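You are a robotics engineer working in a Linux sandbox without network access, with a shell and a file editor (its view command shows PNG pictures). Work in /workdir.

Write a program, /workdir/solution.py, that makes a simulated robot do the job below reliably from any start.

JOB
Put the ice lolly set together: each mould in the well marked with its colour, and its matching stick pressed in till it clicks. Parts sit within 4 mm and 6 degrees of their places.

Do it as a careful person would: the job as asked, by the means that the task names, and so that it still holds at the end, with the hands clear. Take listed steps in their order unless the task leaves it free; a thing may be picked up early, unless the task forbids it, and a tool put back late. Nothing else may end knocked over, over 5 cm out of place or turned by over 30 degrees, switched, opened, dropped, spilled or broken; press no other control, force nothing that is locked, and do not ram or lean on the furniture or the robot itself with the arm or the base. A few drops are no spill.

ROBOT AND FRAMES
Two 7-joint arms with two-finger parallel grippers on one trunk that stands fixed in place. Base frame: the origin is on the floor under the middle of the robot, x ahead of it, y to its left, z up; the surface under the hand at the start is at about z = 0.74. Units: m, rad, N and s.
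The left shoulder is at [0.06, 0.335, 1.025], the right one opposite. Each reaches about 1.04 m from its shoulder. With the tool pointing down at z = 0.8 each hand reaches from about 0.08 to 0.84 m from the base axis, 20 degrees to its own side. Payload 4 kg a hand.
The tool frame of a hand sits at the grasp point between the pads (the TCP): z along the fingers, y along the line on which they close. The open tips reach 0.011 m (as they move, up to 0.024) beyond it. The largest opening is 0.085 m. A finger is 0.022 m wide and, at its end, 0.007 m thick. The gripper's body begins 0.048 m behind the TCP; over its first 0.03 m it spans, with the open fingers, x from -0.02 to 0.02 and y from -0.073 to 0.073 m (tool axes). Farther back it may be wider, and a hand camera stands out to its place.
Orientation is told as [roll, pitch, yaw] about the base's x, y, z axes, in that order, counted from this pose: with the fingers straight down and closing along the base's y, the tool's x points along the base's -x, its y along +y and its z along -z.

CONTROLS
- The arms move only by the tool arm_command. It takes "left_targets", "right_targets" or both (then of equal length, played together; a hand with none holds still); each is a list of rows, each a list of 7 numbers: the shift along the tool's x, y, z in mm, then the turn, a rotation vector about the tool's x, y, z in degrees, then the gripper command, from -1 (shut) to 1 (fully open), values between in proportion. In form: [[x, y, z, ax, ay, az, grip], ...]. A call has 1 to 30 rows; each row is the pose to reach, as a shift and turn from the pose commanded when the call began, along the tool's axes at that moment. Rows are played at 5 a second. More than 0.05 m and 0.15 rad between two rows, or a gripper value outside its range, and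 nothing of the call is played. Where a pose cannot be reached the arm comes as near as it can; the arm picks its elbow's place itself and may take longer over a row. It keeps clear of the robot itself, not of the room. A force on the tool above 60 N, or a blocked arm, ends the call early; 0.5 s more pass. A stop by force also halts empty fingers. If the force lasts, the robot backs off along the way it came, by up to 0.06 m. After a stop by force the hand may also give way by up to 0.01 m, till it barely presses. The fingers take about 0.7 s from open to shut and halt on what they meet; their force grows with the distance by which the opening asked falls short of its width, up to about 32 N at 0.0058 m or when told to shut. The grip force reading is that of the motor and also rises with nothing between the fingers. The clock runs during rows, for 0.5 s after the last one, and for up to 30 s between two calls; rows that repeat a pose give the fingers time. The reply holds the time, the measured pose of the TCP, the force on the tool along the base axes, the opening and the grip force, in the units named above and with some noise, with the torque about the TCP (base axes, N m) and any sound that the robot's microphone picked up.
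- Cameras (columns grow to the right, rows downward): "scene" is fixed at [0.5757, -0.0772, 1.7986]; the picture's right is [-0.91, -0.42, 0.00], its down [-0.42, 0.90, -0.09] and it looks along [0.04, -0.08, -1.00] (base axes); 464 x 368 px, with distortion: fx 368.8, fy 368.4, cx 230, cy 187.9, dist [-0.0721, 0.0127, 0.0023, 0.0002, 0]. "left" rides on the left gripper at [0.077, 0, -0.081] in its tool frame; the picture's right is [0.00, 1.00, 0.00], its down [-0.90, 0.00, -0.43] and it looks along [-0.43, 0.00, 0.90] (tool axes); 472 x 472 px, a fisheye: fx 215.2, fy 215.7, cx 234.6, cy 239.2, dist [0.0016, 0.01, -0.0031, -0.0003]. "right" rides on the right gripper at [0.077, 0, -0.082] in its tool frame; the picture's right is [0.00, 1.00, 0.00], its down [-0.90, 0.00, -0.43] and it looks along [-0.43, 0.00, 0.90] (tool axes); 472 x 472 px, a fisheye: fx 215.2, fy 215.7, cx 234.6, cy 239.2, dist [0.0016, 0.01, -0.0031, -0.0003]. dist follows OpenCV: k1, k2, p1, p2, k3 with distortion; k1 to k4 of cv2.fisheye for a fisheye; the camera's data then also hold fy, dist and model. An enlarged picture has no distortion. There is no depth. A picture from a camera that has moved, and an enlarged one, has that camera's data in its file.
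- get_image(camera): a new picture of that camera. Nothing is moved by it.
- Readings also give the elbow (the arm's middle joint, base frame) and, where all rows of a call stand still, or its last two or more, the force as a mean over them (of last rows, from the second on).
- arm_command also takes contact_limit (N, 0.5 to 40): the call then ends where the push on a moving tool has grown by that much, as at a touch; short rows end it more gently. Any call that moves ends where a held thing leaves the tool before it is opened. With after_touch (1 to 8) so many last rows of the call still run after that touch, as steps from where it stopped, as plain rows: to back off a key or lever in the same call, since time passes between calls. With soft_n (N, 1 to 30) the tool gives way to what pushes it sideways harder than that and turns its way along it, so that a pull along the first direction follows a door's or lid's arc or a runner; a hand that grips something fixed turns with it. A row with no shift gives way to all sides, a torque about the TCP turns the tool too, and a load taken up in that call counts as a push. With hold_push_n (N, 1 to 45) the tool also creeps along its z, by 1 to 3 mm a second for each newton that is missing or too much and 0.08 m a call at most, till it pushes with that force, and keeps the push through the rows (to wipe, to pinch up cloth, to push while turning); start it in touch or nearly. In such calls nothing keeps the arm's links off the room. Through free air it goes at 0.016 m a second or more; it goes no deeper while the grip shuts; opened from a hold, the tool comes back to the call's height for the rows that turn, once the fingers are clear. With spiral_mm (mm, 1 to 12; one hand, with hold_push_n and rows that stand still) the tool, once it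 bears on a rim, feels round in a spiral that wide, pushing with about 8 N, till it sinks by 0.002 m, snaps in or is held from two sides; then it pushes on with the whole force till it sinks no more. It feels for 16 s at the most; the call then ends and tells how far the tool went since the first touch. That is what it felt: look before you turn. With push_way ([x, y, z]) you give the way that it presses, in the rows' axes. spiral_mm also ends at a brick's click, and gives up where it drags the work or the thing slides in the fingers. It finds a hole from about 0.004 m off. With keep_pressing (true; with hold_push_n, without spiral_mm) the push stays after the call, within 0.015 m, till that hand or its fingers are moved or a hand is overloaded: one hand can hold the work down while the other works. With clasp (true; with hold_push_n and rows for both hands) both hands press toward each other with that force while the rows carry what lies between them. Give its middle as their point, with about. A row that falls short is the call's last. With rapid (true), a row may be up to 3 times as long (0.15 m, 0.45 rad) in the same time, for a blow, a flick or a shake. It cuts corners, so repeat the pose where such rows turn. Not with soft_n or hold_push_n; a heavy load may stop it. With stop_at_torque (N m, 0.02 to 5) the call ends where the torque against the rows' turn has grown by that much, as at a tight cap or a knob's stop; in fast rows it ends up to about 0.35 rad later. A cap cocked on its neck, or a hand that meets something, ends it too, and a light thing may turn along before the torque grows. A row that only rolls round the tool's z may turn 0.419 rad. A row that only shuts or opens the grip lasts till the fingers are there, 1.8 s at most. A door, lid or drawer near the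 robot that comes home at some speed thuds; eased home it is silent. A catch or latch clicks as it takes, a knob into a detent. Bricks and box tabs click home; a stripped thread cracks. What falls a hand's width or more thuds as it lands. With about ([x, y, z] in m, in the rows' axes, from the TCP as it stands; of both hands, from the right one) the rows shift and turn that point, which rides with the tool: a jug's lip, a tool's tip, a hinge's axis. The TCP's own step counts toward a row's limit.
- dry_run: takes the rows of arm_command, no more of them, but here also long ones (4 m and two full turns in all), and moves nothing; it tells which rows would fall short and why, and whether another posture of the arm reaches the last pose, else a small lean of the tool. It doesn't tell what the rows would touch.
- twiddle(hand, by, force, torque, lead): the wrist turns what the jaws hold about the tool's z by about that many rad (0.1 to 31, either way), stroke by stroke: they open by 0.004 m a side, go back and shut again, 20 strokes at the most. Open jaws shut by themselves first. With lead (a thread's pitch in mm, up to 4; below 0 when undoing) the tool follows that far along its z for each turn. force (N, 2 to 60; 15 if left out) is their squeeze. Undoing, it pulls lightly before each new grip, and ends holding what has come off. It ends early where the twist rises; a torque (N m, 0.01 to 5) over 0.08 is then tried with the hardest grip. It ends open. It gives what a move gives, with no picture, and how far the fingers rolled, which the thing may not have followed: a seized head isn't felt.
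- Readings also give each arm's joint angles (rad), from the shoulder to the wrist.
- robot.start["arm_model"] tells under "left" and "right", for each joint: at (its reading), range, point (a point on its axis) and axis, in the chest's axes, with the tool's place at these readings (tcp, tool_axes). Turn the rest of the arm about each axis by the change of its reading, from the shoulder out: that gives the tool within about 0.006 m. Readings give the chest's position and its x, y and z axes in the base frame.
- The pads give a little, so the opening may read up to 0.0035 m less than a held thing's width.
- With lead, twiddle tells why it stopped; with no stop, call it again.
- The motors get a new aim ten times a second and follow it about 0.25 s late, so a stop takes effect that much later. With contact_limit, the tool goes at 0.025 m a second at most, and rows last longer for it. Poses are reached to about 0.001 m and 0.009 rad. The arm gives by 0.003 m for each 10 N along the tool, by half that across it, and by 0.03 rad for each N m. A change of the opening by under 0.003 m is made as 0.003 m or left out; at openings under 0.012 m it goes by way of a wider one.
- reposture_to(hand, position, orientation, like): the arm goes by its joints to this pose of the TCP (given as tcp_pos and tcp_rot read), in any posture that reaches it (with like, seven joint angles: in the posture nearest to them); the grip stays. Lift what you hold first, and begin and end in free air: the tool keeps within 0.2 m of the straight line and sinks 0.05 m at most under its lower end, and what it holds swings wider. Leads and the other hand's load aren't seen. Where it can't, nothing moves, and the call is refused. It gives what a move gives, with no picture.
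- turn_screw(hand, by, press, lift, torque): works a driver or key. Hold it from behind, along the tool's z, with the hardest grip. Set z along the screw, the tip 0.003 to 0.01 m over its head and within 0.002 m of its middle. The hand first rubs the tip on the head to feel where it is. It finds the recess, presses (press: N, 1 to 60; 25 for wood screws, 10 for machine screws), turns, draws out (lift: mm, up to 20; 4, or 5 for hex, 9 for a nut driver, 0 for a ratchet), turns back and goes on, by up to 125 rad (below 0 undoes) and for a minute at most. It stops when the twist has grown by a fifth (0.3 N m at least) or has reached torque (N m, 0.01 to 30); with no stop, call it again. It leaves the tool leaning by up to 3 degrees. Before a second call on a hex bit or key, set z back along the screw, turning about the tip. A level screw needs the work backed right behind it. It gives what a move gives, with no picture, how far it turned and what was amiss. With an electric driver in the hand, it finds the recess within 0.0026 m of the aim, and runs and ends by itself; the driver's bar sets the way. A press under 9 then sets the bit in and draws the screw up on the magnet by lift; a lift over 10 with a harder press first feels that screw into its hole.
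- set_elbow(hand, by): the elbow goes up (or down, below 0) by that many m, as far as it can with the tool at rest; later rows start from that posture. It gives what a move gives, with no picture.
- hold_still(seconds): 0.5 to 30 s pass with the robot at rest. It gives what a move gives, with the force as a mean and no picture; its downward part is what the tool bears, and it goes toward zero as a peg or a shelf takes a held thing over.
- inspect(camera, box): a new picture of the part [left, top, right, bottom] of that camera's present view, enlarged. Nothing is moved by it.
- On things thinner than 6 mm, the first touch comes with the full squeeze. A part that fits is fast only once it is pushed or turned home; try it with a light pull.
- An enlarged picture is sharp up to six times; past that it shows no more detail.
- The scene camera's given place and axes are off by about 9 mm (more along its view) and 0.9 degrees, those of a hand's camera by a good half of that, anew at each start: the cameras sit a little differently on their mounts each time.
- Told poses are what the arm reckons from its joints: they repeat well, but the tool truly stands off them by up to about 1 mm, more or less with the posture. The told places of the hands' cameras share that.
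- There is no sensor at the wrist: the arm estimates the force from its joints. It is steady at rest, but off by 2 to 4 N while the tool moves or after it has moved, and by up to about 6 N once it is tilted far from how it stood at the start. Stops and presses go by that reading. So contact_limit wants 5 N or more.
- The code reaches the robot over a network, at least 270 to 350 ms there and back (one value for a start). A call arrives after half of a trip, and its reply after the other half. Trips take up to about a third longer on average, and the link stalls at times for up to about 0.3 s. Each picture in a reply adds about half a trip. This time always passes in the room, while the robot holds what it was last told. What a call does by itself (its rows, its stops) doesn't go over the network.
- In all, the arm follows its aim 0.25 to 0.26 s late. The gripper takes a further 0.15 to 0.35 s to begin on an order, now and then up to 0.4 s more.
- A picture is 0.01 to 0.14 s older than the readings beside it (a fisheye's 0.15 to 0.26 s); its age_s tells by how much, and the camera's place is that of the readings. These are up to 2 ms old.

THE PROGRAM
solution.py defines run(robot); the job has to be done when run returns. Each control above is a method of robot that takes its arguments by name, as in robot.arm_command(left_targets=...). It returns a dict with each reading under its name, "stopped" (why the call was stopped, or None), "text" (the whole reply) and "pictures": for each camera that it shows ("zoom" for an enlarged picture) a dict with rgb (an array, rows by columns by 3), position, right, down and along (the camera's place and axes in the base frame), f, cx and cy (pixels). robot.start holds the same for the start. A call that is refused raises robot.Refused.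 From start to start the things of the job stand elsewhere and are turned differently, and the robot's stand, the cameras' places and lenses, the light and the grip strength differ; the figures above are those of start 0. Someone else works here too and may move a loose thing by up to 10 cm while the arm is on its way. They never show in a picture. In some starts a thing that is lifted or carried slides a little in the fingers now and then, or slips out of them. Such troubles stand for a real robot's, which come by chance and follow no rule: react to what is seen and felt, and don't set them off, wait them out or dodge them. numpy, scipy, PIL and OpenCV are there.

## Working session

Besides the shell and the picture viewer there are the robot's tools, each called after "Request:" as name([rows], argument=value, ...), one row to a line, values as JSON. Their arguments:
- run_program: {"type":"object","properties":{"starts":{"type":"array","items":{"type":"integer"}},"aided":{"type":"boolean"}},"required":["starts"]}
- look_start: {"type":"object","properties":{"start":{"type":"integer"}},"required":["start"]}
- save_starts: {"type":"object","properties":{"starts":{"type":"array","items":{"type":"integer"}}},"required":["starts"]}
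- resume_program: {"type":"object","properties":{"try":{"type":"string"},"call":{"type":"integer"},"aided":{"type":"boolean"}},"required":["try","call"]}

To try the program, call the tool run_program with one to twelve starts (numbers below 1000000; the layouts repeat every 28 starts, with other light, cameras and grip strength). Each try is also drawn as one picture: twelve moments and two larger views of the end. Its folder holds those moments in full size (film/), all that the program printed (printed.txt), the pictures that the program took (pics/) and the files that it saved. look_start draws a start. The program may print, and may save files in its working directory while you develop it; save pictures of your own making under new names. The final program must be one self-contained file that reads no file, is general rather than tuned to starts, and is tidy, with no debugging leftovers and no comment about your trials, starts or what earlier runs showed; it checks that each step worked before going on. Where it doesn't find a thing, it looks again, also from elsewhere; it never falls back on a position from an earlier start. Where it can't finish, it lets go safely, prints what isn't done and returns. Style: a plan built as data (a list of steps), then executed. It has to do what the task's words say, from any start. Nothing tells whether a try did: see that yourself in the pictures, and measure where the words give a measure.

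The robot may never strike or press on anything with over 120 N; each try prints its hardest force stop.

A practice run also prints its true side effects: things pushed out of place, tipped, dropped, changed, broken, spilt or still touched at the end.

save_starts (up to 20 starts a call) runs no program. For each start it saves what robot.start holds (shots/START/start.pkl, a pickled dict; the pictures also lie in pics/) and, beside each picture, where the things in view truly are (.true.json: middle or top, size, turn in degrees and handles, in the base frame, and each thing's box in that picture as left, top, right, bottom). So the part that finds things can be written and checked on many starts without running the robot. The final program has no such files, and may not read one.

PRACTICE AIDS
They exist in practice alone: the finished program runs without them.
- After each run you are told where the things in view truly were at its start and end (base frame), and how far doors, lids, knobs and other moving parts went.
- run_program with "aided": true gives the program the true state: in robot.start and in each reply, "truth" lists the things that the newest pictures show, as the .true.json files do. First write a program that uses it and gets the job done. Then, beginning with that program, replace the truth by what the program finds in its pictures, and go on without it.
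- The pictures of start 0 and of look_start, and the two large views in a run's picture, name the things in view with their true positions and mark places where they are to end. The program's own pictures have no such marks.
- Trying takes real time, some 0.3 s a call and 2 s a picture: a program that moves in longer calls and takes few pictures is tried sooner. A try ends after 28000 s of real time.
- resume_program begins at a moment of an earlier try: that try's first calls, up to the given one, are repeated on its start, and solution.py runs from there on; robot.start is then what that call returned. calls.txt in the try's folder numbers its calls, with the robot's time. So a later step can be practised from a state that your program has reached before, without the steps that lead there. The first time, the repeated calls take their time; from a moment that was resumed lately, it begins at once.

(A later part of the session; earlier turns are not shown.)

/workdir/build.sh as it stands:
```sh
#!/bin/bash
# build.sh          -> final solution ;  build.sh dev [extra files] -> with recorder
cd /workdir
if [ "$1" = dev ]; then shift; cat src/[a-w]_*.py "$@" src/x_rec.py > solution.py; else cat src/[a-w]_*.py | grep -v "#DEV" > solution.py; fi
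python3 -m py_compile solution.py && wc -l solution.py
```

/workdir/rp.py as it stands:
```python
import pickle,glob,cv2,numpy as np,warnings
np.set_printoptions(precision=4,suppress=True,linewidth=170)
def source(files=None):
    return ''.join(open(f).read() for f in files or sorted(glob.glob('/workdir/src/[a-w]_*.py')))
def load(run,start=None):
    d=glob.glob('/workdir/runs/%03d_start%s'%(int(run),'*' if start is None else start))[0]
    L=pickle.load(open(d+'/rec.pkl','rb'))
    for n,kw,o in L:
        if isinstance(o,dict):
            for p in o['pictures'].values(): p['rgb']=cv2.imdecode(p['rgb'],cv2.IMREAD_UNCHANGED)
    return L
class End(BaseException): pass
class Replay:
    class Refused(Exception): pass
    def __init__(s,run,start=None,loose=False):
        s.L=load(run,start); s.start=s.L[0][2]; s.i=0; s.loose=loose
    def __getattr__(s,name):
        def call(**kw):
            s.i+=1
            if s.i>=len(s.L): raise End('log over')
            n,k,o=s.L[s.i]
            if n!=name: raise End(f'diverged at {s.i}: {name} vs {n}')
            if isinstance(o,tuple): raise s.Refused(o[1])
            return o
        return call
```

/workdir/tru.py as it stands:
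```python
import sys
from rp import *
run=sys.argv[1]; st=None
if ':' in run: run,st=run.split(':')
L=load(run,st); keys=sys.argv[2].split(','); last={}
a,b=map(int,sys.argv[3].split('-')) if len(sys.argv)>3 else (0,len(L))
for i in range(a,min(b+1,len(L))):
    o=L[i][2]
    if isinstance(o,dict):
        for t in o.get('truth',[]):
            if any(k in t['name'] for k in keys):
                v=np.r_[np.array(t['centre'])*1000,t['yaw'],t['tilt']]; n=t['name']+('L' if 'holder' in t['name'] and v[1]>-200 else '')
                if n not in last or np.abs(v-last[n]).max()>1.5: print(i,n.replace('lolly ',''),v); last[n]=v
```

Request:
run_program(starts=[730557,363058,428523,335060,384173,338815,196436,305637,548006,51343,837948,886361])

```text
start 730557: the program ran to its end; ended at 1340 s after 636 calls; force stops 0; side effects: none; picture: runs/024_start730557/film.png
truly, at the start (base frame, m): lolly stand middle [0.552, -0.268, 0.76], turned -21.0 degrees; red lolly mould middle [0.743, 0.002, 0.782], turned -155.0 degrees; orange lolly mould middle [0.769, -0.28, 0.782], turned -29.0 degrees; yellow lolly mould middle [0.418, -0.509, 0.782], turned 78.0 degrees; green lolly mould middle [0.767, -0.198, 0.782], turned -43.0 degrees; blue lolly mould middle [0.665, 0.091, 0.782], turned 48.0 degrees; purple lolly mould middle [0.67, -0.48, 0.782], turned 126.0 degrees; red lolly stick middle [0.542, -0.777, 0.76], turned 148.0 degrees; orange lolly stick middle [0.438, -0.014, 0.76], turned 145.0 degrees; yellow lolly stick middle [0.448, 0.245, 0.76], turned -50.0 degrees; green lolly stick middle [0.785, -0.727, 0.76], turned -103.0 degrees; blue lolly stick middle [0.792, -0.534, 0.76], turned 74.0 degrees; purple lolly stick middle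 [0.59, -0.058, 0.76], turned -22.0 degrees; stick holder middle [0.61, -0.68, 0.772], turned -90.0 degrees; stick holder middle [0.61, 0.2, 0.772], turned -90.0 degrees
truly, at the end (base frame, m): lolly stand middle [0.552, -0.268, 0.76], turned -21.0 degrees; red lolly mould middle [0.471, -0.269, 0.786], turned -21.0 degrees; orange lolly mould middle [0.542, -0.297, 0.786], turned -21.0 degrees; yellow lolly mould middle [0.612, -0.323, 0.786], turned 159.0 degrees; green lolly mould middle [0.495, -0.209, 0.786], turned -21.0 degrees; blue lolly mould middle [0.566, -0.235, 0.786], turned -20.0 degrees; purple lolly mould middle [0.635, -0.262, 0.786], turned 159.0 degrees; red lolly stick middle [0.471, -0.269, 0.819], turned 160.0 degrees; orange lolly stick middle [0.542, -0.297, 0.819], turned 159.0 degrees; yellow lolly stick middle [0.613, -0.324, 0.819], turned 159.0 degrees; green lolly stick middle [0.495, -0.209, 0.819], turned -21.0 degrees; blue lolly stick middle [0.566, -0.235, 0.819], turned 160.0 degrees; purple lolly stick middle [0.636, -0.262, 0.819], turned 160.0 degrees; stick holder middle [0.61, -0.68, 0.772], turned -90.0 degrees
seat stick orange: the orange stick slipped out of the fingers
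All moulds are in their wells, and all sticks clicked in.

start 363058: the program ran to its end; ended at 1503 s after 670 calls; force stops 0; side effects: none; picture: runs/024_start363058/film.png
truly, at the start (base frame, m): lolly stand middle [0.571, -0.177, 0.76], turned -90.0 degrees; red lolly mould middle [0.705, 0.165, 0.782], turned 146.0 degrees; orange lolly mould middle [0.699, -0.255, 0.782], turned -20.0 degrees; yellow lolly mould middle [0.706, -0.109, 0.782], turned -177.0 degrees; green lolly mould middle [0.601, 0.053, 0.782], turned 34.0 degrees; blue lolly mould middle [0.421, -0.177, 0.782], turned 57.0 degrees; purple lolly mould middle [0.4, -0.364, 0.782], turned 52.0 degrees; red lolly stick middle [0.575, -0.434, 0.76], turned 180.0 degrees; orange lolly stick middle [0.356, 0.261, 0.76], turned 19.0 degrees; yellow lolly stick middle [0.337, 0.061, 0.76], turned 131.0 degrees; green lolly stick middle [0.667, -0.393, 0.76], turned 32.0 degrees; blue lolly stick middle [0.49, -0.47, 0.76], turned 17.0 degrees; purple lolly stick middle [0.567, 0.188, 0.76], turned 133.0 degrees; stick holder middle [0.56, -0.58, 0.772], turned -90.0 degrees; stick holder middle [0.56, 0.3, 0.772], turned -90.0 degrees
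truly, at the end (base frame, m): lolly stand middle [0.571, -0.177, 0.76], turned -90.0 degrees; red lolly mould middle [0.541, -0.103, 0.786], turned 90.0 degrees; orange lolly mould middle [0.541, -0.177, 0.786], turned 90.0 degrees; yellow lolly mould middle [0.541, -0.253, 0.786], turned 90.0 degrees; green lolly mould middle [0.606, -0.102, 0.786], turned -90.0 degrees; blue lolly mould middle [0.607, -0.178, 0.786], turned 90.0 degrees; purple lolly mould middle [0.607, -0.252, 0.786], turned -90.0 degrees; red lolly stick middle [0.541, -0.103, 0.819], turned 90.0 degrees; orange lolly stick middle [0.541, -0.177, 0.819], turned 90.0 degrees; yellow lolly stick middle [0.541, -0.254, 0.819], turned 90.0 degrees; green lolly stick middle [0.606, -0.102, 0.819], turned 90.0 degrees; blue lolly stick middle [0.607, -0.178, 0.819], turned 90.0 degrees; purple lolly stick middle [0.607, -0.253, 0.819], turned 90.0 degrees; stick holder middle [0.56, -0.58, 0.772], turned -90.0 degrees
seat stick red: the wood holder is not where it was
All moulds are in their wells, and all sticks clicked in.

start 428523: the program ran to its end; ended at 1191 s after 573 calls; force stops 0; side effects: none; picture: runs/024_start428523/film.png
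truly, at the start (base frame, m): lolly stand middle [0.561, 0.006, 0.76], turned 179.0 degrees; red lolly mould middle [0.457, -0.182, 0.782], turned 129.0 degrees; orange lolly mould middle [0.623, -0.327, 0.782], turned -66.0 degrees; yellow lolly mould middle [0.441, -0.409, 0.782], turned 156.0 degrees; green lolly mould middle [0.749, 0.114, 0.782], turned 22.0 degrees; blue lolly mould middle [0.423, 0.236, 0.782], turned -72.0 degrees; purple lolly mould middle [0.388, -0.291, 0.782], turned 147.0 degrees; red lolly stick middle [0.573, -0.207, 0.76], turned -100.0 degrees; orange lolly stick middle [0.798, 0.423, 0.76], turned 78.0 degrees; yellow lolly stick middle [0.598, 0.151, 0.76], turned -22.0 degrees; green lolly stick middle [0.622, -0.498, 0.8], turned 5.0 degrees; blue lolly stick middle [0.8, -0.234, 0.76], turned -170.0 degrees; purple lolly stick middle [0.495, 0.508, 0.76], turned -145.0 degrees; stick holder middle [0.61, 0.4, 0.772], turned -90.0 degrees; stick holder middle [0.651, -0.464, 0.772], turned -91.0 degrees
truly, at the end (base frame, m): lolly stand middle [0.562, 0.006, 0.76], turned 179.0 degrees; red lolly mould middle [0.638, 0.034, 0.786], turned 179.0 degrees; orange lolly mould middle [0.563, 0.035, 0.786], turned 179.0 degrees; yellow lolly mould middle [0.488, 0.038, 0.786], turned 179.0 degrees; green lolly mould middle [0.637, -0.033, 0.786], turned -1.0 degrees; blue lolly mould middle [0.56, -0.031, 0.786], turned 179.0 degrees; purple lolly mould middle [0.486, -0.028, 0.786], turned 178.0 degrees; red lolly stick middle [0.639, 0.034, 0.819], turned -1.0 degrees; orange lolly stick middle [0.564, 0.035, 0.819], turned -2.0 degrees; yellow lolly stick middle [0.489, 0.038, 0.819], turned -1.0 degrees; green lolly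 stick middle [0.637, -0.033, 0.819], turned 179.0 degrees; blue lolly stick middle [0.561, -0.031, 0.819], turned 179.0 degrees; purple lolly stick middle [0.486, -0.028, 0.819], turned -2.0 degrees
All moulds are in their wells, and all sticks clicked in.

start 335060: the program ran to its end; ended at 1215 s after 544 calls; force stops 0; side effects: none; picture: runs/024_start335060/film.png
truly, at the start (base frame, m): lolly stand middle [0.623, -0.201, 0.76], turned -81.0 degrees; red lolly mould middle [0.712, 0.313, 0.782], turned 40.0 degrees; orange lolly mould middle [0.4, -0.317, 0.782], turned -122.0 degrees; yellow lolly mould middle [0.774, -0.439, 0.782], turned 51.0 degrees; green lolly mould middle [0.497, -0.255, 0.782], turned -62.0 degrees; blue lolly mould middle [0.564, 0.014, 0.782], turned -72.0 degrees; purple lolly mould middle [0.629, -0.374, 0.782], turned 109.0 degrees; red lolly stick middle [0.839, -0.554, 0.76], turned -136.0 degrees; orange lolly stick middle [0.659, 0.212, 0.76], turned 96.0 degrees; yellow lolly stick middle [0.466, 0.303, 0.76], turned 135.0 degrees; green lolly stick middle [0.502, -0.481, 0.76], turned 170.0 degrees; blue lolly stick middle [0.305, -0.552, 0.76], turned -49.0 degrees; purple lolly stick middle [0.342, 0.103, 0.76], turned 105.0 degrees; stick holder middle [0.56, 0.25, 0.772], turned -90.0 degrees; stick holder middle [0.56, -0.63, 0.772], turned -90.0 degrees
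truly, at the end (base frame, m): lolly stand middle [0.624, -0.2, 0.76], turned -81.0 degrees; red lolly mould middle [0.583, -0.131, 0.786], turned -81.0 degrees; orange lolly mould middle [0.595, -0.204, 0.786], turned 99.0 degrees; yellow lolly mould middle [0.606, -0.278, 0.786], turned 99.0 degrees; green lolly mould middle [0.648, -0.12, 0.786], turned -81.0 degrees; blue lolly mould middle [0.659, -0.194, 0.786], turned -81.0 degrees; purple lolly mould middle [0.672, -0.269, 0.786], turned -81.0 degrees; red lolly stick middle [0.583, -0.13, 0.819], turned 99.0 degrees; orange lolly stick middle [0.595, -0.205, 0.819], turned 98.0 degrees; yellow lolly stick middle [0.606, -0.279, 0.819], turned 99.0 degrees; green lolly stick middle [0.648, -0.12, 0.819], turned 99.0 degrees; blue lolly stick middle [0.659, -0.194, 0.819], turned 99.0 degrees; purple lolly stick middle [0.672, -0.269, 0.819], turned 99.0 degrees; stick holder middle [0.56, -0.63, 0.772], turned -90.0 degrees
All moulds are in their wells, and all sticks clicked in.

start 384173: the program ran to its end; ended at 1471 s after 694 calls; force stops 0; side effects: none; picture: runs/024_start384173/film.png
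truly, at the start (base frame, m): lolly stand middle [0.466, -0.371, 0.76], turned -110.0 degrees; red lolly mould middle [0.534, -0.187, 0.782], turned 110.0 degrees; orange lolly mould middle [0.4, -0.569, 0.782], turned 86.0 degrees; yellow lolly mould middle [0.691, -0.305, 0.782], turned -92.0 degrees; green lolly mould middle [0.623, -0.038, 0.782], turned -64.0 degrees; blue lolly mould middle [0.492, 0.069, 0.782], turned -116.0 degrees; purple lolly mould middle [0.662, -0.235, 0.782], turned 131.0 degrees; red lolly stick middle [0.7, -0.393, 0.76], turned -87.0 degrees; orange lolly stick middle [0.432, -0.114, 0.76], turned 64.0 degrees; yellow lolly stick middle [0.336, 0.094, 0.76], turned -91.0 degrees; green lolly stick middle [0.773, -0.663, 0.76], turned 20.0 degrees; blue lolly stick middle [0.672, -0.506, 0.76], turned -89.0 degrees; purple lolly stick middle [0.592, 0.313, 0.76], turned 169.0 degrees; stick holder middle [0.56, 0.2, 0.772], turned -90.0 degrees
truly, at the end (base frame, m): lolly stand middle [0.467, -0.371, 0.76], turned -110.0 degrees; red lolly mould middle [0.465, -0.291, 0.786], turned 70.0 degrees; orange lolly mould middle [0.438, -0.36, 0.786], turned 70.0 degrees; yellow lolly mould middle [0.413, -0.431, 0.786], turned -110.0 degrees; green lolly mould middle [0.527, -0.312, 0.786], turned -110.0 degrees; blue lolly mould middle [0.501, -0.383, 0.786], turned -110.0 degrees; purple lolly mould middle [0.475, -0.454, 0.786], turned -110.0 degrees; red lolly stick middle [0.464, -0.291, 0.819], turned 70.0 degrees; orange lolly stick middle [0.439, -0.359, 0.819], turned -110.0 degrees; yellow lolly stick middle [0.413, -0.431, 0.819], turned -110.0 degrees; green lolly stick middle [0.527, -0.313, 0.819], turned 70.0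 degrees; blue lolly stick middle [0.501, -0.383, 0.819], turned 71.0 degrees; purple lolly stick middle [0.475, -0.454, 0.819], turned 70.0 degrees; stick holder middle [0.56, -0.68, 0.772], turned -90.0 degrees
All moulds are in their wells, and all sticks clicked in.

start 338815: the program ran to its end; ended at 1489 s after 663 calls; force stops 0; side effects: none; picture: runs/024_start338815/film.png
truly, at the start (base frame, m): lolly stand middle [0.773, -0.038, 0.76], turned 82.0 degrees; red lolly mould middle [0.582, -0.214, 0.782], turned -116.0 degrees; orange lolly mould middle [0.637, -0.112, 0.782], turned -157.0 degrees; yellow lolly mould middle [0.664, -0.204, 0.782], turned 21.0 degrees; green lolly mould middle [0.613, -0.015, 0.782], turned -65.0 degrees; blue lolly mould middle [0.643, -0.328, 0.782], turned 144.0 degrees; purple lolly mould middle [0.731, -0.511, 0.782], turned 62.0 degrees; red lolly stick middle [0.769, -0.327, 0.76], turned -124.0 degrees; orange lolly stick middle [0.396, 0.098, 0.76], turned -178.0 degrees; yellow lolly stick middle [0.492, 0.025, 0.76], turned -46.0 degrees; green lolly stick middle [0.524, -0.783, 0.76], turned 106.0 degrees; blue lolly stick middle [0.597, -0.432, 0.76], turned 95.0 degrees; purple lolly stick middle [0.54, 0.283, 0.76], turned 143.0 degrees; stick holder middle [0.648, 0.228, 0.772], turned -93.0 degrees; stick holder middle [0.564, -0.718, 0.772], turned -91.0 degrees
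truly, at the end (base frame, m): lolly stand middle [0.775, -0.038, 0.76], turned 82.0 degrees; red lolly mould middle [0.795, -0.116, 0.786], turned -98.0 degrees; orange lolly mould middle [0.804, -0.042, 0.786], turned -98.0 degrees; yellow lolly mould middle [0.815, 0.032, 0.786], turned 82.0 degrees; green lolly mould middle [0.729, -0.107, 0.786], turned -98.0 degrees; blue lolly mould middle [0.739, -0.032, 0.786], turned -98.0 degrees; purple lolly mould middle [0.749, 0.041, 0.786], turned 82.0 degrees; red lolly stick middle [0.795, -0.116, 0.819], turned 82.0 degrees; orange lolly stick middle [0.804, -0.042, 0.819], turned 82.0 degrees; yellow lolly stick middle [0.815, 0.032, 0.819], turned 82.0 degrees; green lolly stick middle [0.729, -0.107, 0.819], turned 82.0 degrees; blue lolly stick middle [0.739, -0.033, 0.819], turned 82.0 degrees; purple lolly stick middle [0.749, 0.041, 0.819], turned 82.0 degrees; stick holder middle [0.564, -0.718, 0.772], turned -91.0 degrees
All moulds are in their wells, and all sticks clicked in.

start 196436: the program ran to its end; ended at 1502 s after 697 calls; force stops 0; side effects: none; picture: runs/024_start196436/film.png
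truly, at the start (base frame, m): lolly stand middle [0.423, -0.181, 0.76], turned -23.0 degrees; red lolly mould middle [0.39, -0.005, 0.782], turned 141.0 degrees; orange lolly mould middle [0.709, -0.465, 0.782], turned -172.0 degrees; yellow lolly mould middle [0.773, -0.253, 0.782], turned 137.0 degrees; green lolly mould middle [0.586, 0.085, 0.782], turned -130.0 degrees; blue lolly mould middle [0.702, 0.063, 0.782], turned -45.0 degrees; purple lolly mould middle [0.639, -0.194, 0.782], turned 178.0 degrees; red lolly stick middle [0.64, -0.308, 0.76], turned 33.0 degrees; orange lolly stick middle [0.697, 0.307, 0.76], turned -15.0 degrees; yellow lolly stick middle [0.481, 0.003, 0.76], turned 6.0 degrees; green lolly stick middle [0.473, -0.588, 0.76], turned -135.0 degrees; blue lolly stick middle [0.475, -0.359, 0.76], turned -86.0 degrees; purple lolly stick middle [0.545, 0.315, 0.799], turned -8.0 degrees; stick holder middle [0.588, -0.556, 0.772], turned -88.0 degrees; stick holder middle [0.567, 0.28, 0.772], turned -82.0 degrees
truly, at the end (base frame, m): lolly stand middle [0.423, -0.181, 0.76], turned -23.0 degrees; red lolly mould middle [0.341, -0.178, 0.786], turned 156.0 degrees; orange lolly mould middle [0.41, -0.208, 0.786], turned -24.0 degrees; yellow lolly mould middle [0.48, -0.239, 0.786], turned -23.0 degrees; green lolly mould middle [0.369, -0.118, 0.786], turned 156.0 degrees; blue lolly mould middle [0.437, -0.148, 0.786], turned -23.0 degrees; purple lolly mould middle [0.506, -0.179, 0.786], turned 157.0 degrees; red lolly stick middle [0.342, -0.178, 0.819], turned -24.0 degrees; orange lolly stick middle [0.411, -0.208, 0.819], turned -23.0 degrees; yellow lolly stick middle [0.479, -0.239, 0.819], turned 157.0 degrees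; green lolly stick middle [0.369, -0.118, 0.819], turned -23.0 degrees; blue lolly stick middle [0.438, -0.149, 0.819], turned -24.0 degrees; purple lolly stick middle [0.507, -0.179, 0.819], turned -23.0 degrees; stick holder middle [0.588, -0.556, 0.772], turned -88.0 degrees
seat stick orange: the orange stick slipped out of the fingers
seat stick orange: the orange stick slipped out of the fingers
All moulds are in their wells, and all sticks clicked in.

start 305637: the program ran to its end; ended at 3778 s after 1504 calls; force stops 0; side effects: none; picture: runs/024_start305637/film.png
truly, at the start (base frame, m): lolly stand middle [0.469, -0.095, 0.76], turned -169.0 degrees; red lolly mould middle [0.784, 0.039, 0.782], turned 89.0 degrees; orange lolly mould middle [0.604, -0.256, 0.782], turned -16.0 degrees; yellow lolly mould middle [0.7, -0.279, 0.782], turned 70.0 degrees; green lolly mould middle [0.653, 0.048, 0.782], turned 81.0 degrees; blue lolly mould middle [0.659, -0.12, 0.782], turned 41.0 degrees; purple lolly mould middle [0.448, 0.057, 0.782], turned -8.0 degrees; red lolly stick middle [0.503, -0.277, 0.76], turned 9.0 degrees; orange lolly stick middle [0.558, 0.171, 0.76], turned -82.0 degrees; yellow lolly stick middle [0.733, 0.309, 0.76], turned -90.0 degrees; green lolly stick middle [0.757, -0.379, 0.76], turned 133.0 degrees; blue lolly stick middle [0.384, -0.346, 0.76], turned 40.0 degrees; purple lolly stick middle [0.647, 0.454, 0.76], turned -171.0 degrees; stick holder middle [0.56, 0.35, 0.772], turned -90.0 degrees; stick holder middle [0.56, -0.53, 0.772], turned -90.0 degrees
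truly, at the end (base frame, m): lolly stand middle [0.469, -0.096, 0.76], turned -169.0 degrees; red lolly mould middle [0.833, -0.174, 0.751], turned -2.0 degrees; orange lolly mould middle [0.464, -0.067, 0.786], turned 10.0 degrees; yellow lolly mould middle [0.39, -0.081, 0.786], turned 11.0 degrees; green lolly mould middle [0.55, -0.117, 0.786], turned 10.0 degrees; blue lolly mould middle [0.476, -0.132, 0.786], turned 11.0 degrees; purple lolly mould middle [0.402, -0.146, 0.786], turned 11.0 degrees; red lolly stick middle [0.503, -0.277, 0.76], turned 9.0 degrees; orange lolly stick middle [0.465, -0.067, 0.819], turned -169.0 degrees; yellow lolly stick middle [0.39, -0.081, 0.819], turned -169.0 degrees; green lolly stick middle [0.551, -0.117, 0.819], turned -170.0 degrees; blue lolly stick middle [0.476, -0.132, 0.819], turned -170.0 degrees; purple lolly stick middle [0.402, -0.146, 0.819], turned -170.0 degrees; stick holder middle [0.56, -0.53, 0.772], turned -90.0 degrees
seat mould red: the red mould slipped out of the fingers
seat mould red: the fingers did not close on the red mould
seat mould red: the fingers did not close on the red mould
seat mould red: the fingers did not close on the red mould
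seat mould red: the fingers did not close on the red mould
seat mould red: the fingers did not close on the red mould
seat mould red: the fingers did not close on the red mould
seat mould red: the fingers did not close on the red mould
seat mould red: the right hand fell short of its aim
seat mould red: the red mould is not where it was
seat mould red: there is no way to bring the red mould to its place
seat stick yellow: the yellow stick slipped out of the fingers
seat stick orange: the orange stick slipped out of the fingers
seat stick red: the red mould is not in its well
seat stick green: the green stick slipped out of the fingers
seat mould red: there is no way to bring the red mould to its place
seat mould red: there is no way to bring the red mould to its place
seat stick red: the red mould is not in its well
seat mould red: there is no way to bring the red mould to its place
seat mould red: there is no way to bring the red mould to its place
seat stick red: the red mould is not in its well
Not in place: red mould, red stick.

start 548006: the program ran to its end; ended at 1271 s after 588 calls; force stops 0; side effects: none; picture: runs/024_start548006/film.png
truly, at the start (base frame, m): lolly stand middle [0.604, -0.254, 0.76], turned -137.0 degrees; red lolly mould middle [0.352, -0.072, 0.782], turned 160.0 degrees; orange lolly mould middle [0.616, -0.452, 0.782], turned 142.0 degrees; yellow lolly mould middle [0.458, -0.576, 0.782], turned -96.0 degrees; green lolly mould middle [0.476, 0.105, 0.782], turned -71.0 degrees; blue lolly mould middle [0.556, 0.122, 0.782], turned 133.0 degrees; purple lolly mould middle [0.43, -0.245, 0.782], turned 87.0 degrees; red lolly stick middle [0.581, -0.781, 0.76], turned -160.0 degrees; orange lolly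 stick middle [0.573, -0.035, 0.76], turned 108.0 degrees; yellow lolly stick middle [0.36, 0.104, 0.76], turned 22.0 degrees; green lolly stick middle [0.38, -0.338, 0.76], turned -152.0 degrees; blue lolly stick middle [0.308, -0.694, 0.76], turned -96.0 degrees; purple lolly stick middle [0.643, 0.095, 0.76], turned -2.0 degrees; stick holder middle [0.56, 0.25, 0.772], turned -90.0 degrees; stick holder middle [0.624, -0.657, 0.772], turned -75.0 degrees
truly, at the end (base frame, m): lolly stand middle [0.605, -0.254, 0.76], turned -137.0 degrees; red lolly mould middle [0.64, -0.18, 0.786], turned 43.0 degrees; orange lolly mould middle [0.585, -0.232, 0.786], turned -137.0 degrees; yellow lolly mould middle [0.531, -0.283, 0.786], turned -137.0 degrees; green lolly mould middle [0.685, -0.229, 0.786], turned -137.0 degrees; blue lolly mould middle [0.63, -0.28, 0.786], turned 43.0 degrees; purple lolly mould middle [0.576, -0.331, 0.786], turned 43.0 degrees; red lolly stick middle [0.64, -0.18, 0.819], turned -137.0 degrees; orange lolly stick middle [0.586, -0.231, 0.819], turned 43.0 degrees; yellow lolly stick middle [0.531, -0.283, 0.819], turned 43.0 degrees; green lolly stick middle [0.685, -0.229, 0.819], turned 43.0 degrees; blue lolly stick middle [0.631, -0.28, 0.819], turned 43.0 degrees; purple lolly stick middle [0.576, -0.331, 0.819], turned 43.0 degrees; stick holder middle [0.624, -0.657, 0.772], turned -75.0 degrees
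All moulds are in their wells, and all sticks clicked in.

start 51343: the program ran to its end; ended at 1451 s after 645 calls; force stops 0; side effects: none; picture: runs/024_start51343/film.png
truly, at the start (base frame, m): lolly stand middle [0.423, -0.109, 0.76], turned -120.0 degrees; red lolly mould middle [0.707, -0.025, 0.782], turned -153.0 degrees; orange lolly mould middle [0.334, -0.394, 0.782], turned -104.0 degrees; yellow lolly mould middle [0.508, 0.071, 0.782], turned 104.0 degrees; green lolly mould middle [0.62, -0.018, 0.782], turned 25.0 degrees; blue lolly mould middle [0.713, 0.265, 0.782], turned 88.0 degrees; purple lolly mould middle [0.466, -0.298, 0.782], turned -98.0 degrees; red lolly stick middle [0.707, -0.264, 0.76], turned 31.0 degrees; orange lolly stick middle [0.611, 0.186, 0.76], turned -84.0 degrees; yellow lolly stick middle [0.566, 0.302, 0.8], turned -113.0 degrees; green lolly stick middle [0.42, -0.535, 0.76], turned -154.0 degrees; blue lolly stick middle [0.566, -0.35, 0.76], turned -105.0 degrees; purple lolly stick middle [0.556, 0.461, 0.76], turned -48.0 degrees; stick holder middle [0.573, 0.341, 0.772], turned -89.0 degrees
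truly, at the end (base frame, m): lolly stand middle [0.423, -0.11, 0.76], turned -120.0 degrees; red lolly mould middle [0.434, -0.03, 0.786], turned 60.0 degrees; orange lolly mould middle [0.396, -0.095, 0.786], turned -120.0 degrees; yellow lolly mould middle [0.359, -0.16, 0.786], turned 60.0 degrees; green lolly mould middle [0.492, -0.063, 0.786], turned -120.0 degrees; blue lolly mould middle [0.455, -0.128, 0.786], turned 60.0 degrees; purple lolly mould middle [0.417, -0.193, 0.786], turned -120.0 degrees; red lolly stick middle [0.434, -0.03, 0.819], turned 60.0 degrees; orange lolly stick middle [0.396, -0.095, 0.819], turned 60.0 degrees; yellow lolly stick middle [0.359, -0.16, 0.819], turned -120.0 degrees; green lolly stick middle [0.491, -0.064, 0.819], turned 61.0 degrees; blue lolly stick middle [0.454, -0.129, 0.819], turned 60.0 degrees; purple lolly stick middle [0.417, -0.193, 0.819], turned 61.0 degrees; stick holder middle [0.56, -0.53, 0.772], turned -90.0 degrees
seat stick red: the blue stick is not where it was
All moulds are in their wells, and all sticks clicked in.

start 837948: the program ran to its end; ended at 1672 s after 780 calls; force stops 0; side effects: none; picture: runs/024_start837948/film.png
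truly, at the start (base frame, m): lolly stand middle [0.562, -0.228, 0.76], turned -2.0 degrees; red lolly mould middle [0.502, 0.026, 0.782], turned 106.0 degrees; orange lolly mould middle [0.466, -0.349, 0.782], turned -54.0 degrees; yellow lolly mould middle [0.458, -0.56, 0.782], turned 178.0 degrees; green lolly mould middle [0.684, -0.029, 0.782], turned 72.0 degrees; blue lolly mould middle [0.36, 0.041, 0.782], turned -21.0 degrees; purple lolly mould middle [0.356, -0.591, 0.782], turned 83.0 degrees; red lolly stick middle [0.476, -0.466, 0.76], turned 117.0 degrees; orange lolly stick middle [0.501, 0.12, 0.76], turned -104.0 degrees; yellow lolly stick middle [0.362, -0.144, 0.76], turned 146.0 degrees; green lolly stick middle [0.752, -0.553, 0.76], turned 134.0 degrees; blue lolly stick middle [0.599, -0.492, 0.76], turned 63.0 degrees; purple lolly stick middle [0.742, 0.086, 0.76], turned 114.0 degrees; stick holder middle [0.56, -0.68, 0.772], turned -90.0 degrees; stick holder middle [0.56, 0.2, 0.772], turned -90.0 degrees
truly, at the end (base frame, m): lolly stand middle [0.563, -0.228, 0.76], turned -2.0 degrees; red lolly mould middle [0.487, -0.256, 0.786], turned -2.0 degrees; orange lolly mould middle [0.561, -0.259, 0.786], turned 178.0 degrees; yellow lolly mould middle [0.637, -0.262, 0.786], turned 178.0 degrees; green lolly mould middle [0.489, -0.189, 0.786], turned -2.0 degrees; blue lolly mould middle [0.565, -0.193, 0.786], turned 178.0 degrees; purple lolly mould middle [0.64, -0.196, 0.786], turned -2.0 degrees; red lolly stick middle [0.487, -0.256, 0.819], turned 178.0 degrees; orange lolly stick middle [0.562, -0.259, 0.819], turned 178.0 degrees; yellow lolly stick middle [0.638, -0.262, 0.819], turned -2.0 degrees; green lolly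 stick middle [0.49, -0.189, 0.819], turned -2.0 degrees; blue lolly stick middle [0.565, -0.193, 0.819], turned -3.0 degrees; purple lolly stick middle [0.64, -0.196, 0.819], turned -2.0 degrees; stick holder middle [0.56, -0.68, 0.772], turned -90.0 degrees
seat mould orange: the orange mould slipped out of the fingers
seat mould red: the red mould slipped out of the fingers
All moulds are in their wells, and all sticks clicked in.

start 886361: the program ran to its end; ended at 1410 s after 639 calls; force stops 0; side effects: none; picture: runs/024_start886361/film.png
truly, at the start (base frame, m): lolly stand middle [0.666, -0.167, 0.76], turned 29.0 degrees; red lolly mould middle [0.756, 0.009, 0.782], turned 4.0 degrees; orange lolly mould middle [0.62, -0.421, 0.782], turned 37.0 degrees; yellow lolly mould middle [0.406, -0.222, 0.782], turned -81.0 degrees; green lolly mould middle [0.642, 0.168, 0.782], turned -170.0 degrees; blue lolly mould middle [0.438, -0.034, 0.782], turned -121.0 degrees; purple lolly mould middle [0.666, -0.33, 0.782], turned 11.0 degrees; red lolly stick middle [0.541, -0.659, 0.76], turned -95.0 degrees; orange lolly stick middle [0.53, 0.397, 0.76], turned 54.0 degrees; yellow lolly stick middle [0.507, 0.106, 0.76], turned 139.0 degrees; green lolly stick middle [0.767, -0.478, 0.76], turned -16.0 degrees; blue lolly stick middle [0.483, -0.426, 0.76], turned 72.0 degrees; purple lolly stick middle [0.648, 0.022, 0.76], turned 109.0 degrees; stick holder middle [0.61, -0.58, 0.772], turned -90.0 degrees; stick holder middle [0.61, 0.3, 0.772], turned -90.0 degrees
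truly, at the end (base frame, m): lolly stand middle [0.667, -0.167, 0.76], turned 29.0 degrees; red lolly mould middle [0.616, -0.229, 0.786], turned 29.0 degrees; orange lolly mould middle [0.682, -0.192, 0.786], turned 29.0 degrees; yellow lolly mould middle [0.748, -0.156, 0.786], turned 29.0 degrees; green lolly mould middle [0.584, -0.171, 0.786], turned -151.0 degrees; blue lolly mould middle [0.651, -0.135, 0.786], turned -151.0 degrees; purple lolly mould middle [0.717, -0.099, 0.786], turned 29.0 degrees; red lolly stick middle [0.617, -0.228, 0.819], turned 28.0 degrees; orange lolly stick middle [0.682, -0.192, 0.819], turned 28.0 degrees; yellow lolly stick middle [0.748, -0.156, 0.819], turned 28.0 degrees; green lolly stick middle [0.585, -0.17, 0.819], turned 29.0 degrees; blue lolly stick middle [0.651, -0.135, 0.819], turned 28.0 degrees; purple lolly stick middle [0.717, -0.099, 0.819], turned 29.0 degrees; stick holder middle [0.61, -0.58, 0.772], turned -90.0 degrees
seat stick orange: the orange stick slipped out of the fingers
All moulds are in their wells, and all sticks clicked in.
```

```bash
cd /workdir; d=runs/024_start305637; ls $d; ls $d/pics | wc -l; ls $d/pics | head -8; head -5 $d/calls.txt | cut -c1-300; cat $d/printed.txt | head -5; grep -n "left the tool\|thud" $d/calls.txt | head | cut -c1-200
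```

```text
calls.txt
film
film.png
pics
printed.txt
solution.py
654
000_left.json
000_left.png
000_right.json
000_right.png
000_scene.json
000_scene.png
020_left.json
020_left.png
1 6.4 s arm_command
2 12.2 s arm_command
3 18.0 s arm_command
4 20.0 s arm_command
5 21.9 s reposture_to
seat mould red: the red mould slipped out of the fingers
seat mould red: the fingers did not close on the red mould
seat mould red: the fingers did not close on the red mould
seat mould red: the fingers did not close on the red mould
seat mould red: the fingers did not close on the red mould
```

View /workdir/runs/024_start305637/film.png

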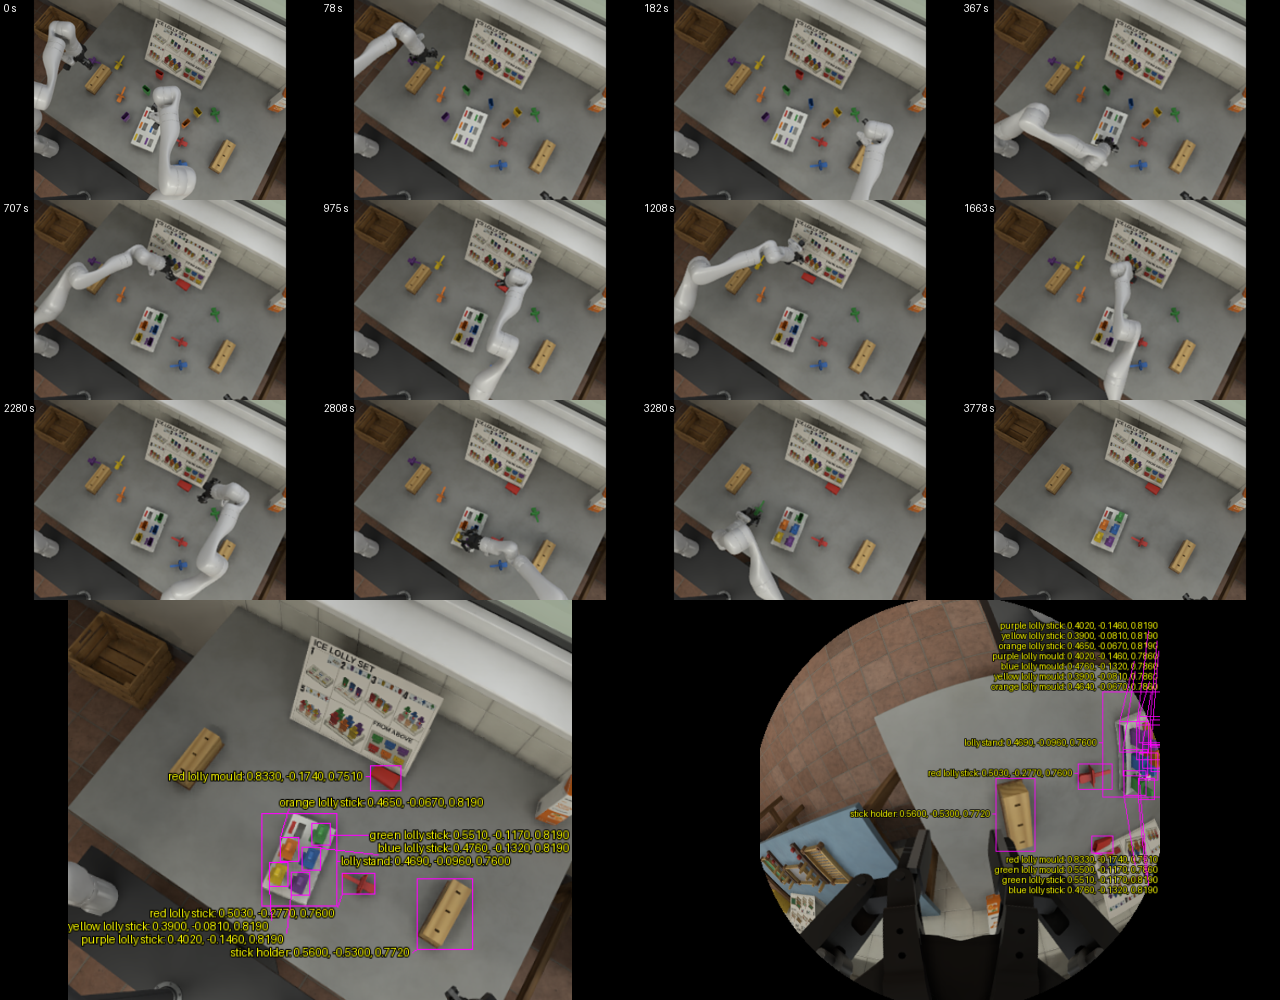

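```bash
cd /workdir && d=runs/024_start305637; awk '$2>590 && $2<1750 && ($4=="inspect"||$4=="get_image"){printf "%s:%s:%s ",$1,$2,substr($4,1,1)}' $d/calls.txt; echo; ls $d/pics | grep png | sed -n 95,135p | tr '\n' ' '; cat mont.py; cat $d/pics/$(ls $d/pics | grep json | sed -n 110p) | head -c 600
```

```text
253:591.1:i 257:597.6:g 258:598.3:i 259:598.8:i 261:601.1:i 262:601.6:i 264:603.5:i 265:604.0:i 272:616.9:i 276:623.8:g 277:624.3:i 279:626.6:i 284:636.4:i 290:649.0:g 293:655.9:g 298:672.1:g 306:694.0:g 314:712.8:g 320:731.8:g 326:751.5:g 333:774.7:g 341:794.0:g 345:803.9:g 351:822.0:g 360:857.5:g 369:882.5:g 375:901.5:g 378:906.9:g 388:940.2:g 389:940.8:i 391:943.1:i 401:964.3:g 405:975.0:g 410:992.2:g 413:999.3:g 414:999.9:i 416:1002.2:i 426:1021.8:g 430:1032.3:g 436:1051.0:g 441:1064.2:g 449:1083.2:g 453:1093.2:g 459:1111.8:g 463:1120.1:g 471:1138.9:g 476:1156.5:g 482:1174.7:g 491:1210.1:g 500:1235.3:g 506:1253.5:g 509:1258.4:g 521:1295.6:g 522:1296.1:i 524:1298.3:i 534:1319.8:g 538:1330.5:g 544:1349.5:g 548:1358.2:g 556:1377.4:g 561:1394.9:g 567:1413.4:g 571:1421.4:g 579:1441.9:g 584:1459.3:g 587:1464.8:g 597:1493.1:g 605:1512.3:g 609:1522.0:g 615:1540.2:g 624:1571.3:g 625:1571.8:i 627:1574.1:i 639:1596.4:g 645:1615.4:g 652:1635.6:g 656:1649.6:g 657:1650.1:i 659:1652.4:i 669:1673.2:g 674:1690.5:g 679:1707.4:g 690:1746.1:g 
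1308_zoom.png 1311_zoom.png 1316_zoom.png 1323_right.png 1324_zoom.png 1325_zoom.png 1326_zoom.png 1328_zoom.png 1329_zoom.png 1336_zoom.png 1341_right.png 1342_zoom.png 1344_zoom.png 1349_zoom.png 1355_right.png 1358_right.png 135_zoom.png 1365_right.png 1369_right.png 1370_zoom.png 1372_zoom.png 1377_zoom.png 1382_right.png 1383_zoom.png 1389_zoom.png 1393_right.png 1394_zoom.png 1396_zoom.png 1402_zoom.png 1408_right.png 1409_zoom.png 1410_zoom.png 1411_zoom.png 1413_zoom.png 1414_zoom.png 141_zoom.png 1421_zoom.png 1426_right.png 1429_right.png 1432_right.png 1443_left.png import sys
from PIL import Image
def mont(files,out,cols=3,sz=620):
    ims=[Image.open(f).convert('RGB') if isinstance(f,str) else Image.fromarray(f) for f in files]
    rows=(len(ims)+cols-1)//cols
    W=Image.new('RGB',(cols*sz,rows*sz))
    for i,im in enumerate(ims):
        k=sz/max(im.size); W.paste(im.resize((int(im.width*k),int(im.height*k)),Image.LANCZOS),(sz*(i%cols),sz*(i//cols)))
    W.save(out)
if __name__=='__main__':
    mont(sys.argv[3:],'/workdir/v/a.png',int(sys.argv[1]),int(sys.argv[2]))
{"position": [0.7016, -0.2329, 0.9931], "right": [0.9218, 0.3878, 0.0008], "down": [0.27, -0.6429, 0.7169], "along": [0.2785, -0.6605, -0.6972], "f": 215.2, "cx": 234.6, "cy": 239.2, "fy": 215.7, "dist": [0.0016, 0.01, -0.0031, -0.0003], "model": "fisheye", "age_s": 0.216}
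```

```bash
cd /workdir && d=runs/024_start305637/pics; python3 mont.py 4 330 $(for n in 279 284 290 293 298 306 345 378 388 389 391 401 413 414 416 430; do ls $d/${n}_*.png; done); printf "\nTIME_LIMIT=1800\n" > hook4.py; ./build.sh dev hook4.py
```

```text
2224 solution.pyls: cannot access 'runs/024_start305637/pics/279_*.png': No such file or directory
ls: cannot access 'runs/024_start305637/pics/293_*.png': No such file or directory
ls: cannot access 'runs/024_start305637/pics/298_*.png': No such file or directory
ls: cannot access 'runs/024_start305637/pics/378_*.png': No such file or directory
ls: cannot access 'runs/024_start305637/pics/388_*.png': No such file or directory
ls: cannot access 'runs/024_start305637/pics/389_*.png': No such file or directory
ls: cannot access 'runs/024_start305637/pics/413_*.png': No such file or directory
ls: cannot access 'runs/024_start305637/pics/414_*.png': No such file or directory
ls: cannot access 'runs/024_start305637/pics/416_*.png': No such file or directory
```

View /workdir/v/a.png

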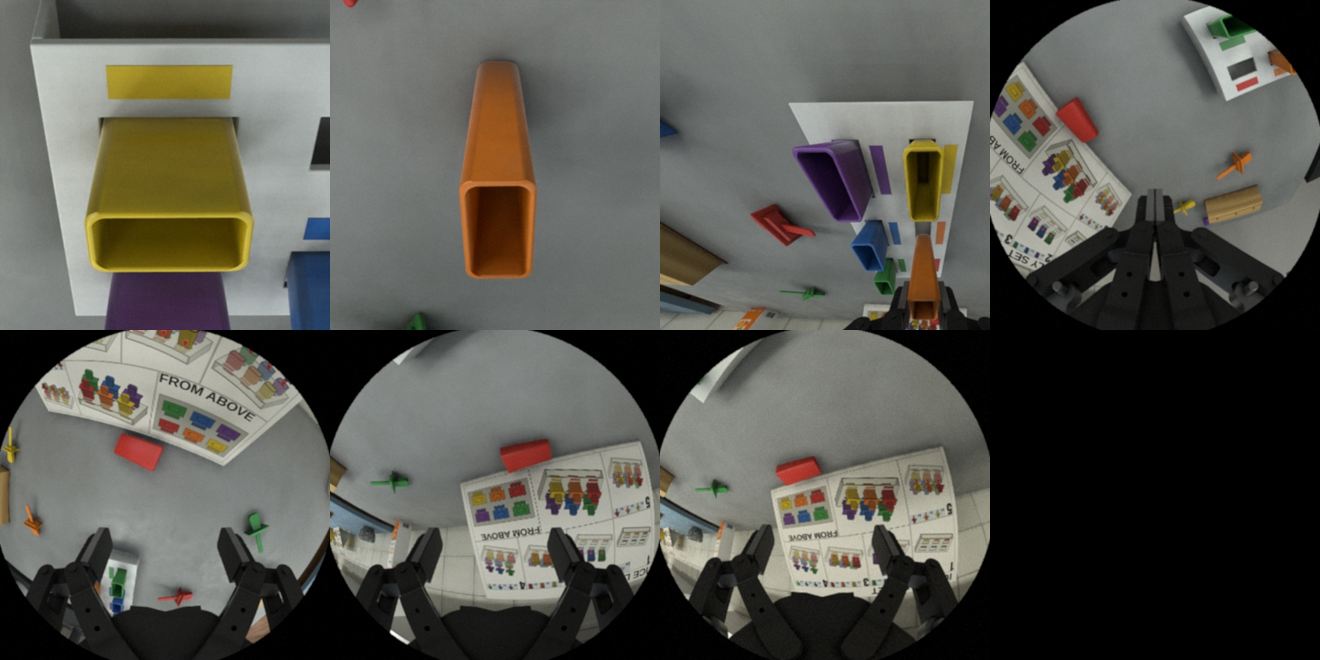

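Request:
run_program(starts=[305637], aided=true)

```text
start 305637: the program ran to its end; ended at 1831 s after 790 calls; force stops 0; side effects: none; picture: runs/025_start305637/film.png
truly, at the start (base frame, m): lolly stand middle [0.469, -0.095, 0.76], turned -169.0 degrees; red lolly mould middle [0.784, 0.039, 0.782], turned 89.0 degrees; orange lolly mould middle [0.604, -0.256, 0.782], turned -16.0 degrees; yellow lolly mould middle [0.7, -0.279, 0.782], turned 70.0 degrees; green lolly mould middle [0.653, 0.048, 0.782], turned 81.0 degrees; blue lolly mould middle [0.659, -0.12, 0.782], turned 41.0 degrees; purple lolly mould middle [0.448, 0.057, 0.782], turned -8.0 degrees; red lolly stick middle [0.503, -0.277, 0.76], turned 9.0 degrees; orange lolly stick middle [0.558, 0.171, 0.76], turned -82.0 degrees; yellow lolly stick middle [0.733, 0.309, 0.76], turned -90.0 degrees; green lolly stick middle [0.757, -0.379, 0.76], turned 133.0 degrees; blue lolly stick middle [0.384, -0.346, 0.76], turned 40.0 degrees; purple lolly stick middle [0.647, 0.454, 0.76], turned -171.0 degrees; stick holder middle [0.56, 0.35, 0.772], turned -90.0 degrees; stick holder middle [0.56, -0.53, 0.772], turned -90.0 degrees
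truly, at the end (base frame, m): lolly stand middle [0.469, -0.095, 0.76], turned -169.0 degrees; red lolly mould middle [0.832, 0.172, 0.751], turned 178.0 degrees; orange lolly mould middle [0.464, -0.065, 0.786], turned 11.0 degrees; yellow lolly mould middle [0.39, -0.079, 0.786], turned 11.0 degrees; green lolly mould middle [0.55, -0.117, 0.786], turned 11.0 degrees; blue lolly mould middle [0.476, -0.131, 0.786], turned 11.0 degrees; purple lolly mould middle [0.402, -0.144, 0.786], turned 11.0 degrees; red lolly stick middle [0.503, -0.277, 0.76], turned 9.0 degrees; orange lolly stick middle [0.464, -0.065, 0.819], turned -169.0 degrees; yellow lolly stick middle [0.389, -0.079, 0.819], turned -169.0 degrees; green lolly stick middle [0.55, -0.117, 0.819], turned -169.0 degrees; blue lolly stick middle [0.477, -0.131, 0.819], turned -169.0 degrees; purple lolly stick middle [0.402, -0.144, 0.819], turned -169.0 degrees; stick holder middle [0.56, -0.53, 0.772], turned -90.0 degrees
seat mould red: the red mould slipped out of the fingers
seat mould red: the fingers did not close on the red mould
seat mould red: there is no way to bring the red mould to its place
seat mould red: there is no way to bring the red mould to its place
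seat stick red: the red mould is not in its well
seat stick green: the green stick slipped out of the fingers
seat mould red: there is no way to bring the red mould to its place
seat mould red: there is no way to bring the red mould to its place
seat stick red: the red mould is not in its well
seat mould red: there is no way to bring the red mould to its place
seat mould red: there is no way to bring the red mould to its place
seat stick red: the red mould is not in its well
Not in place: red mould, red stick.
calls 791 cpu 48
```

```bash
cd /workdir; grep -n "red\|PUSH" runs/025_start305637/log.txt | head -40 | cut -c1-220; python3 tru.py 25:305637 "red lolly mould,leaflet" | cut -c1-120 | head -40
```

```text
69:[268] MOVE red mould False right 50/-36 seat [ 0.537 -0.051] 1.1439 607.3000
70:[273] measure red mould seen 0.23 agree 1.00 bare 0.00 d [ 1.5  1.9 -0.2] r [0.2 0.9 1.5]
71:[275] measure red mould seen 0.24 agree 0.96 bare 0.00 d [ 0.8 -0.1 -0.4] r [-0.  -0.  -0.4]
73:[280] in hand red mould seen 0.23 agree 0.90 bare 0.00 d [-0.1  0.8 -0.2] r [-0.3 -0.   0. ]
74:[280] MOVE red mould True right 50/-36 seat [ 0.537 -0.051] 1.1439 626.8000
76:[283] >>>> seat mould red: the red mould slipped out of the fingers
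78:[295] PUSH red mould left [0.80880273 0.12064553 0.74998654] [0.81194973 0.05569265 0.77072941] [0.79642058 0.1136482  0.77072941]
80:[321] MOVE red mould False left 49/-90skew table [0.801 0.212] inf 739.5000
81:[326] measure red mould seen 0.26 agree 1.00 bare 0.00 d [-0.2  0.   0.4] r [-1.1 -0.9 -0.2]
82:[328] measure red mould seen 0.26 agree 1.00 bare 0.00 d [-0.2  0.1  0.4] r [-0.2 -0.5 -0.2]
83:[331] grip 0.0000 0.0489 [0.0135 0.0223] stopped in row 1 (left hand): the held thing left the tool; the commanded pose is now the measured one
84:[334] >>>> seat mould red: the fingers did not close on the red mould
96:[374] >>>> seat mould red: there is no way to bring the red mould to its place
97:[374] >>>> seat mould red: there is no way to bring the red mould to its place
126:[445] >>>> seat stick red: the red mould is not in its well
204:[701] >>>> seat mould red: there is no way to bring the red mould to its place
205:[701] >>>> seat mould red: there is no way to bring the red mould to its place
206:[701] >>>> seat stick red: the red mould is not in its well
209:[773] >>>> seat mould red: there is no way to bring the red mould to its place
210:[773] >>>> seat mould red: there is no way to bring the red mould to its place
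211:[773] >>>> seat stick red: the red mould is not in its well
213:[790] >>>> Not in place: red mould, red stick.
0 red mould [784.  39. 782.  89.   0.]
24 leaflet [946. -13. 873. -88.   0.]
279 red mould [784.  40. 832.  89.   0.]
281 red mould [783.  41. 913.  89.   0.]
282 red mould [813. 118. 754. 178.  87.]
283 red mould [ 808.  119.  751. -180.   87.]
305 red mould [ 803.  170.  751. -178.   87.]
331 red mould [830. 172. 751. 180.  87.]
331 leaflet [953. -15. 873. -90.   0.]
332 red mould [832. 172. 751. 178.  87.]
```

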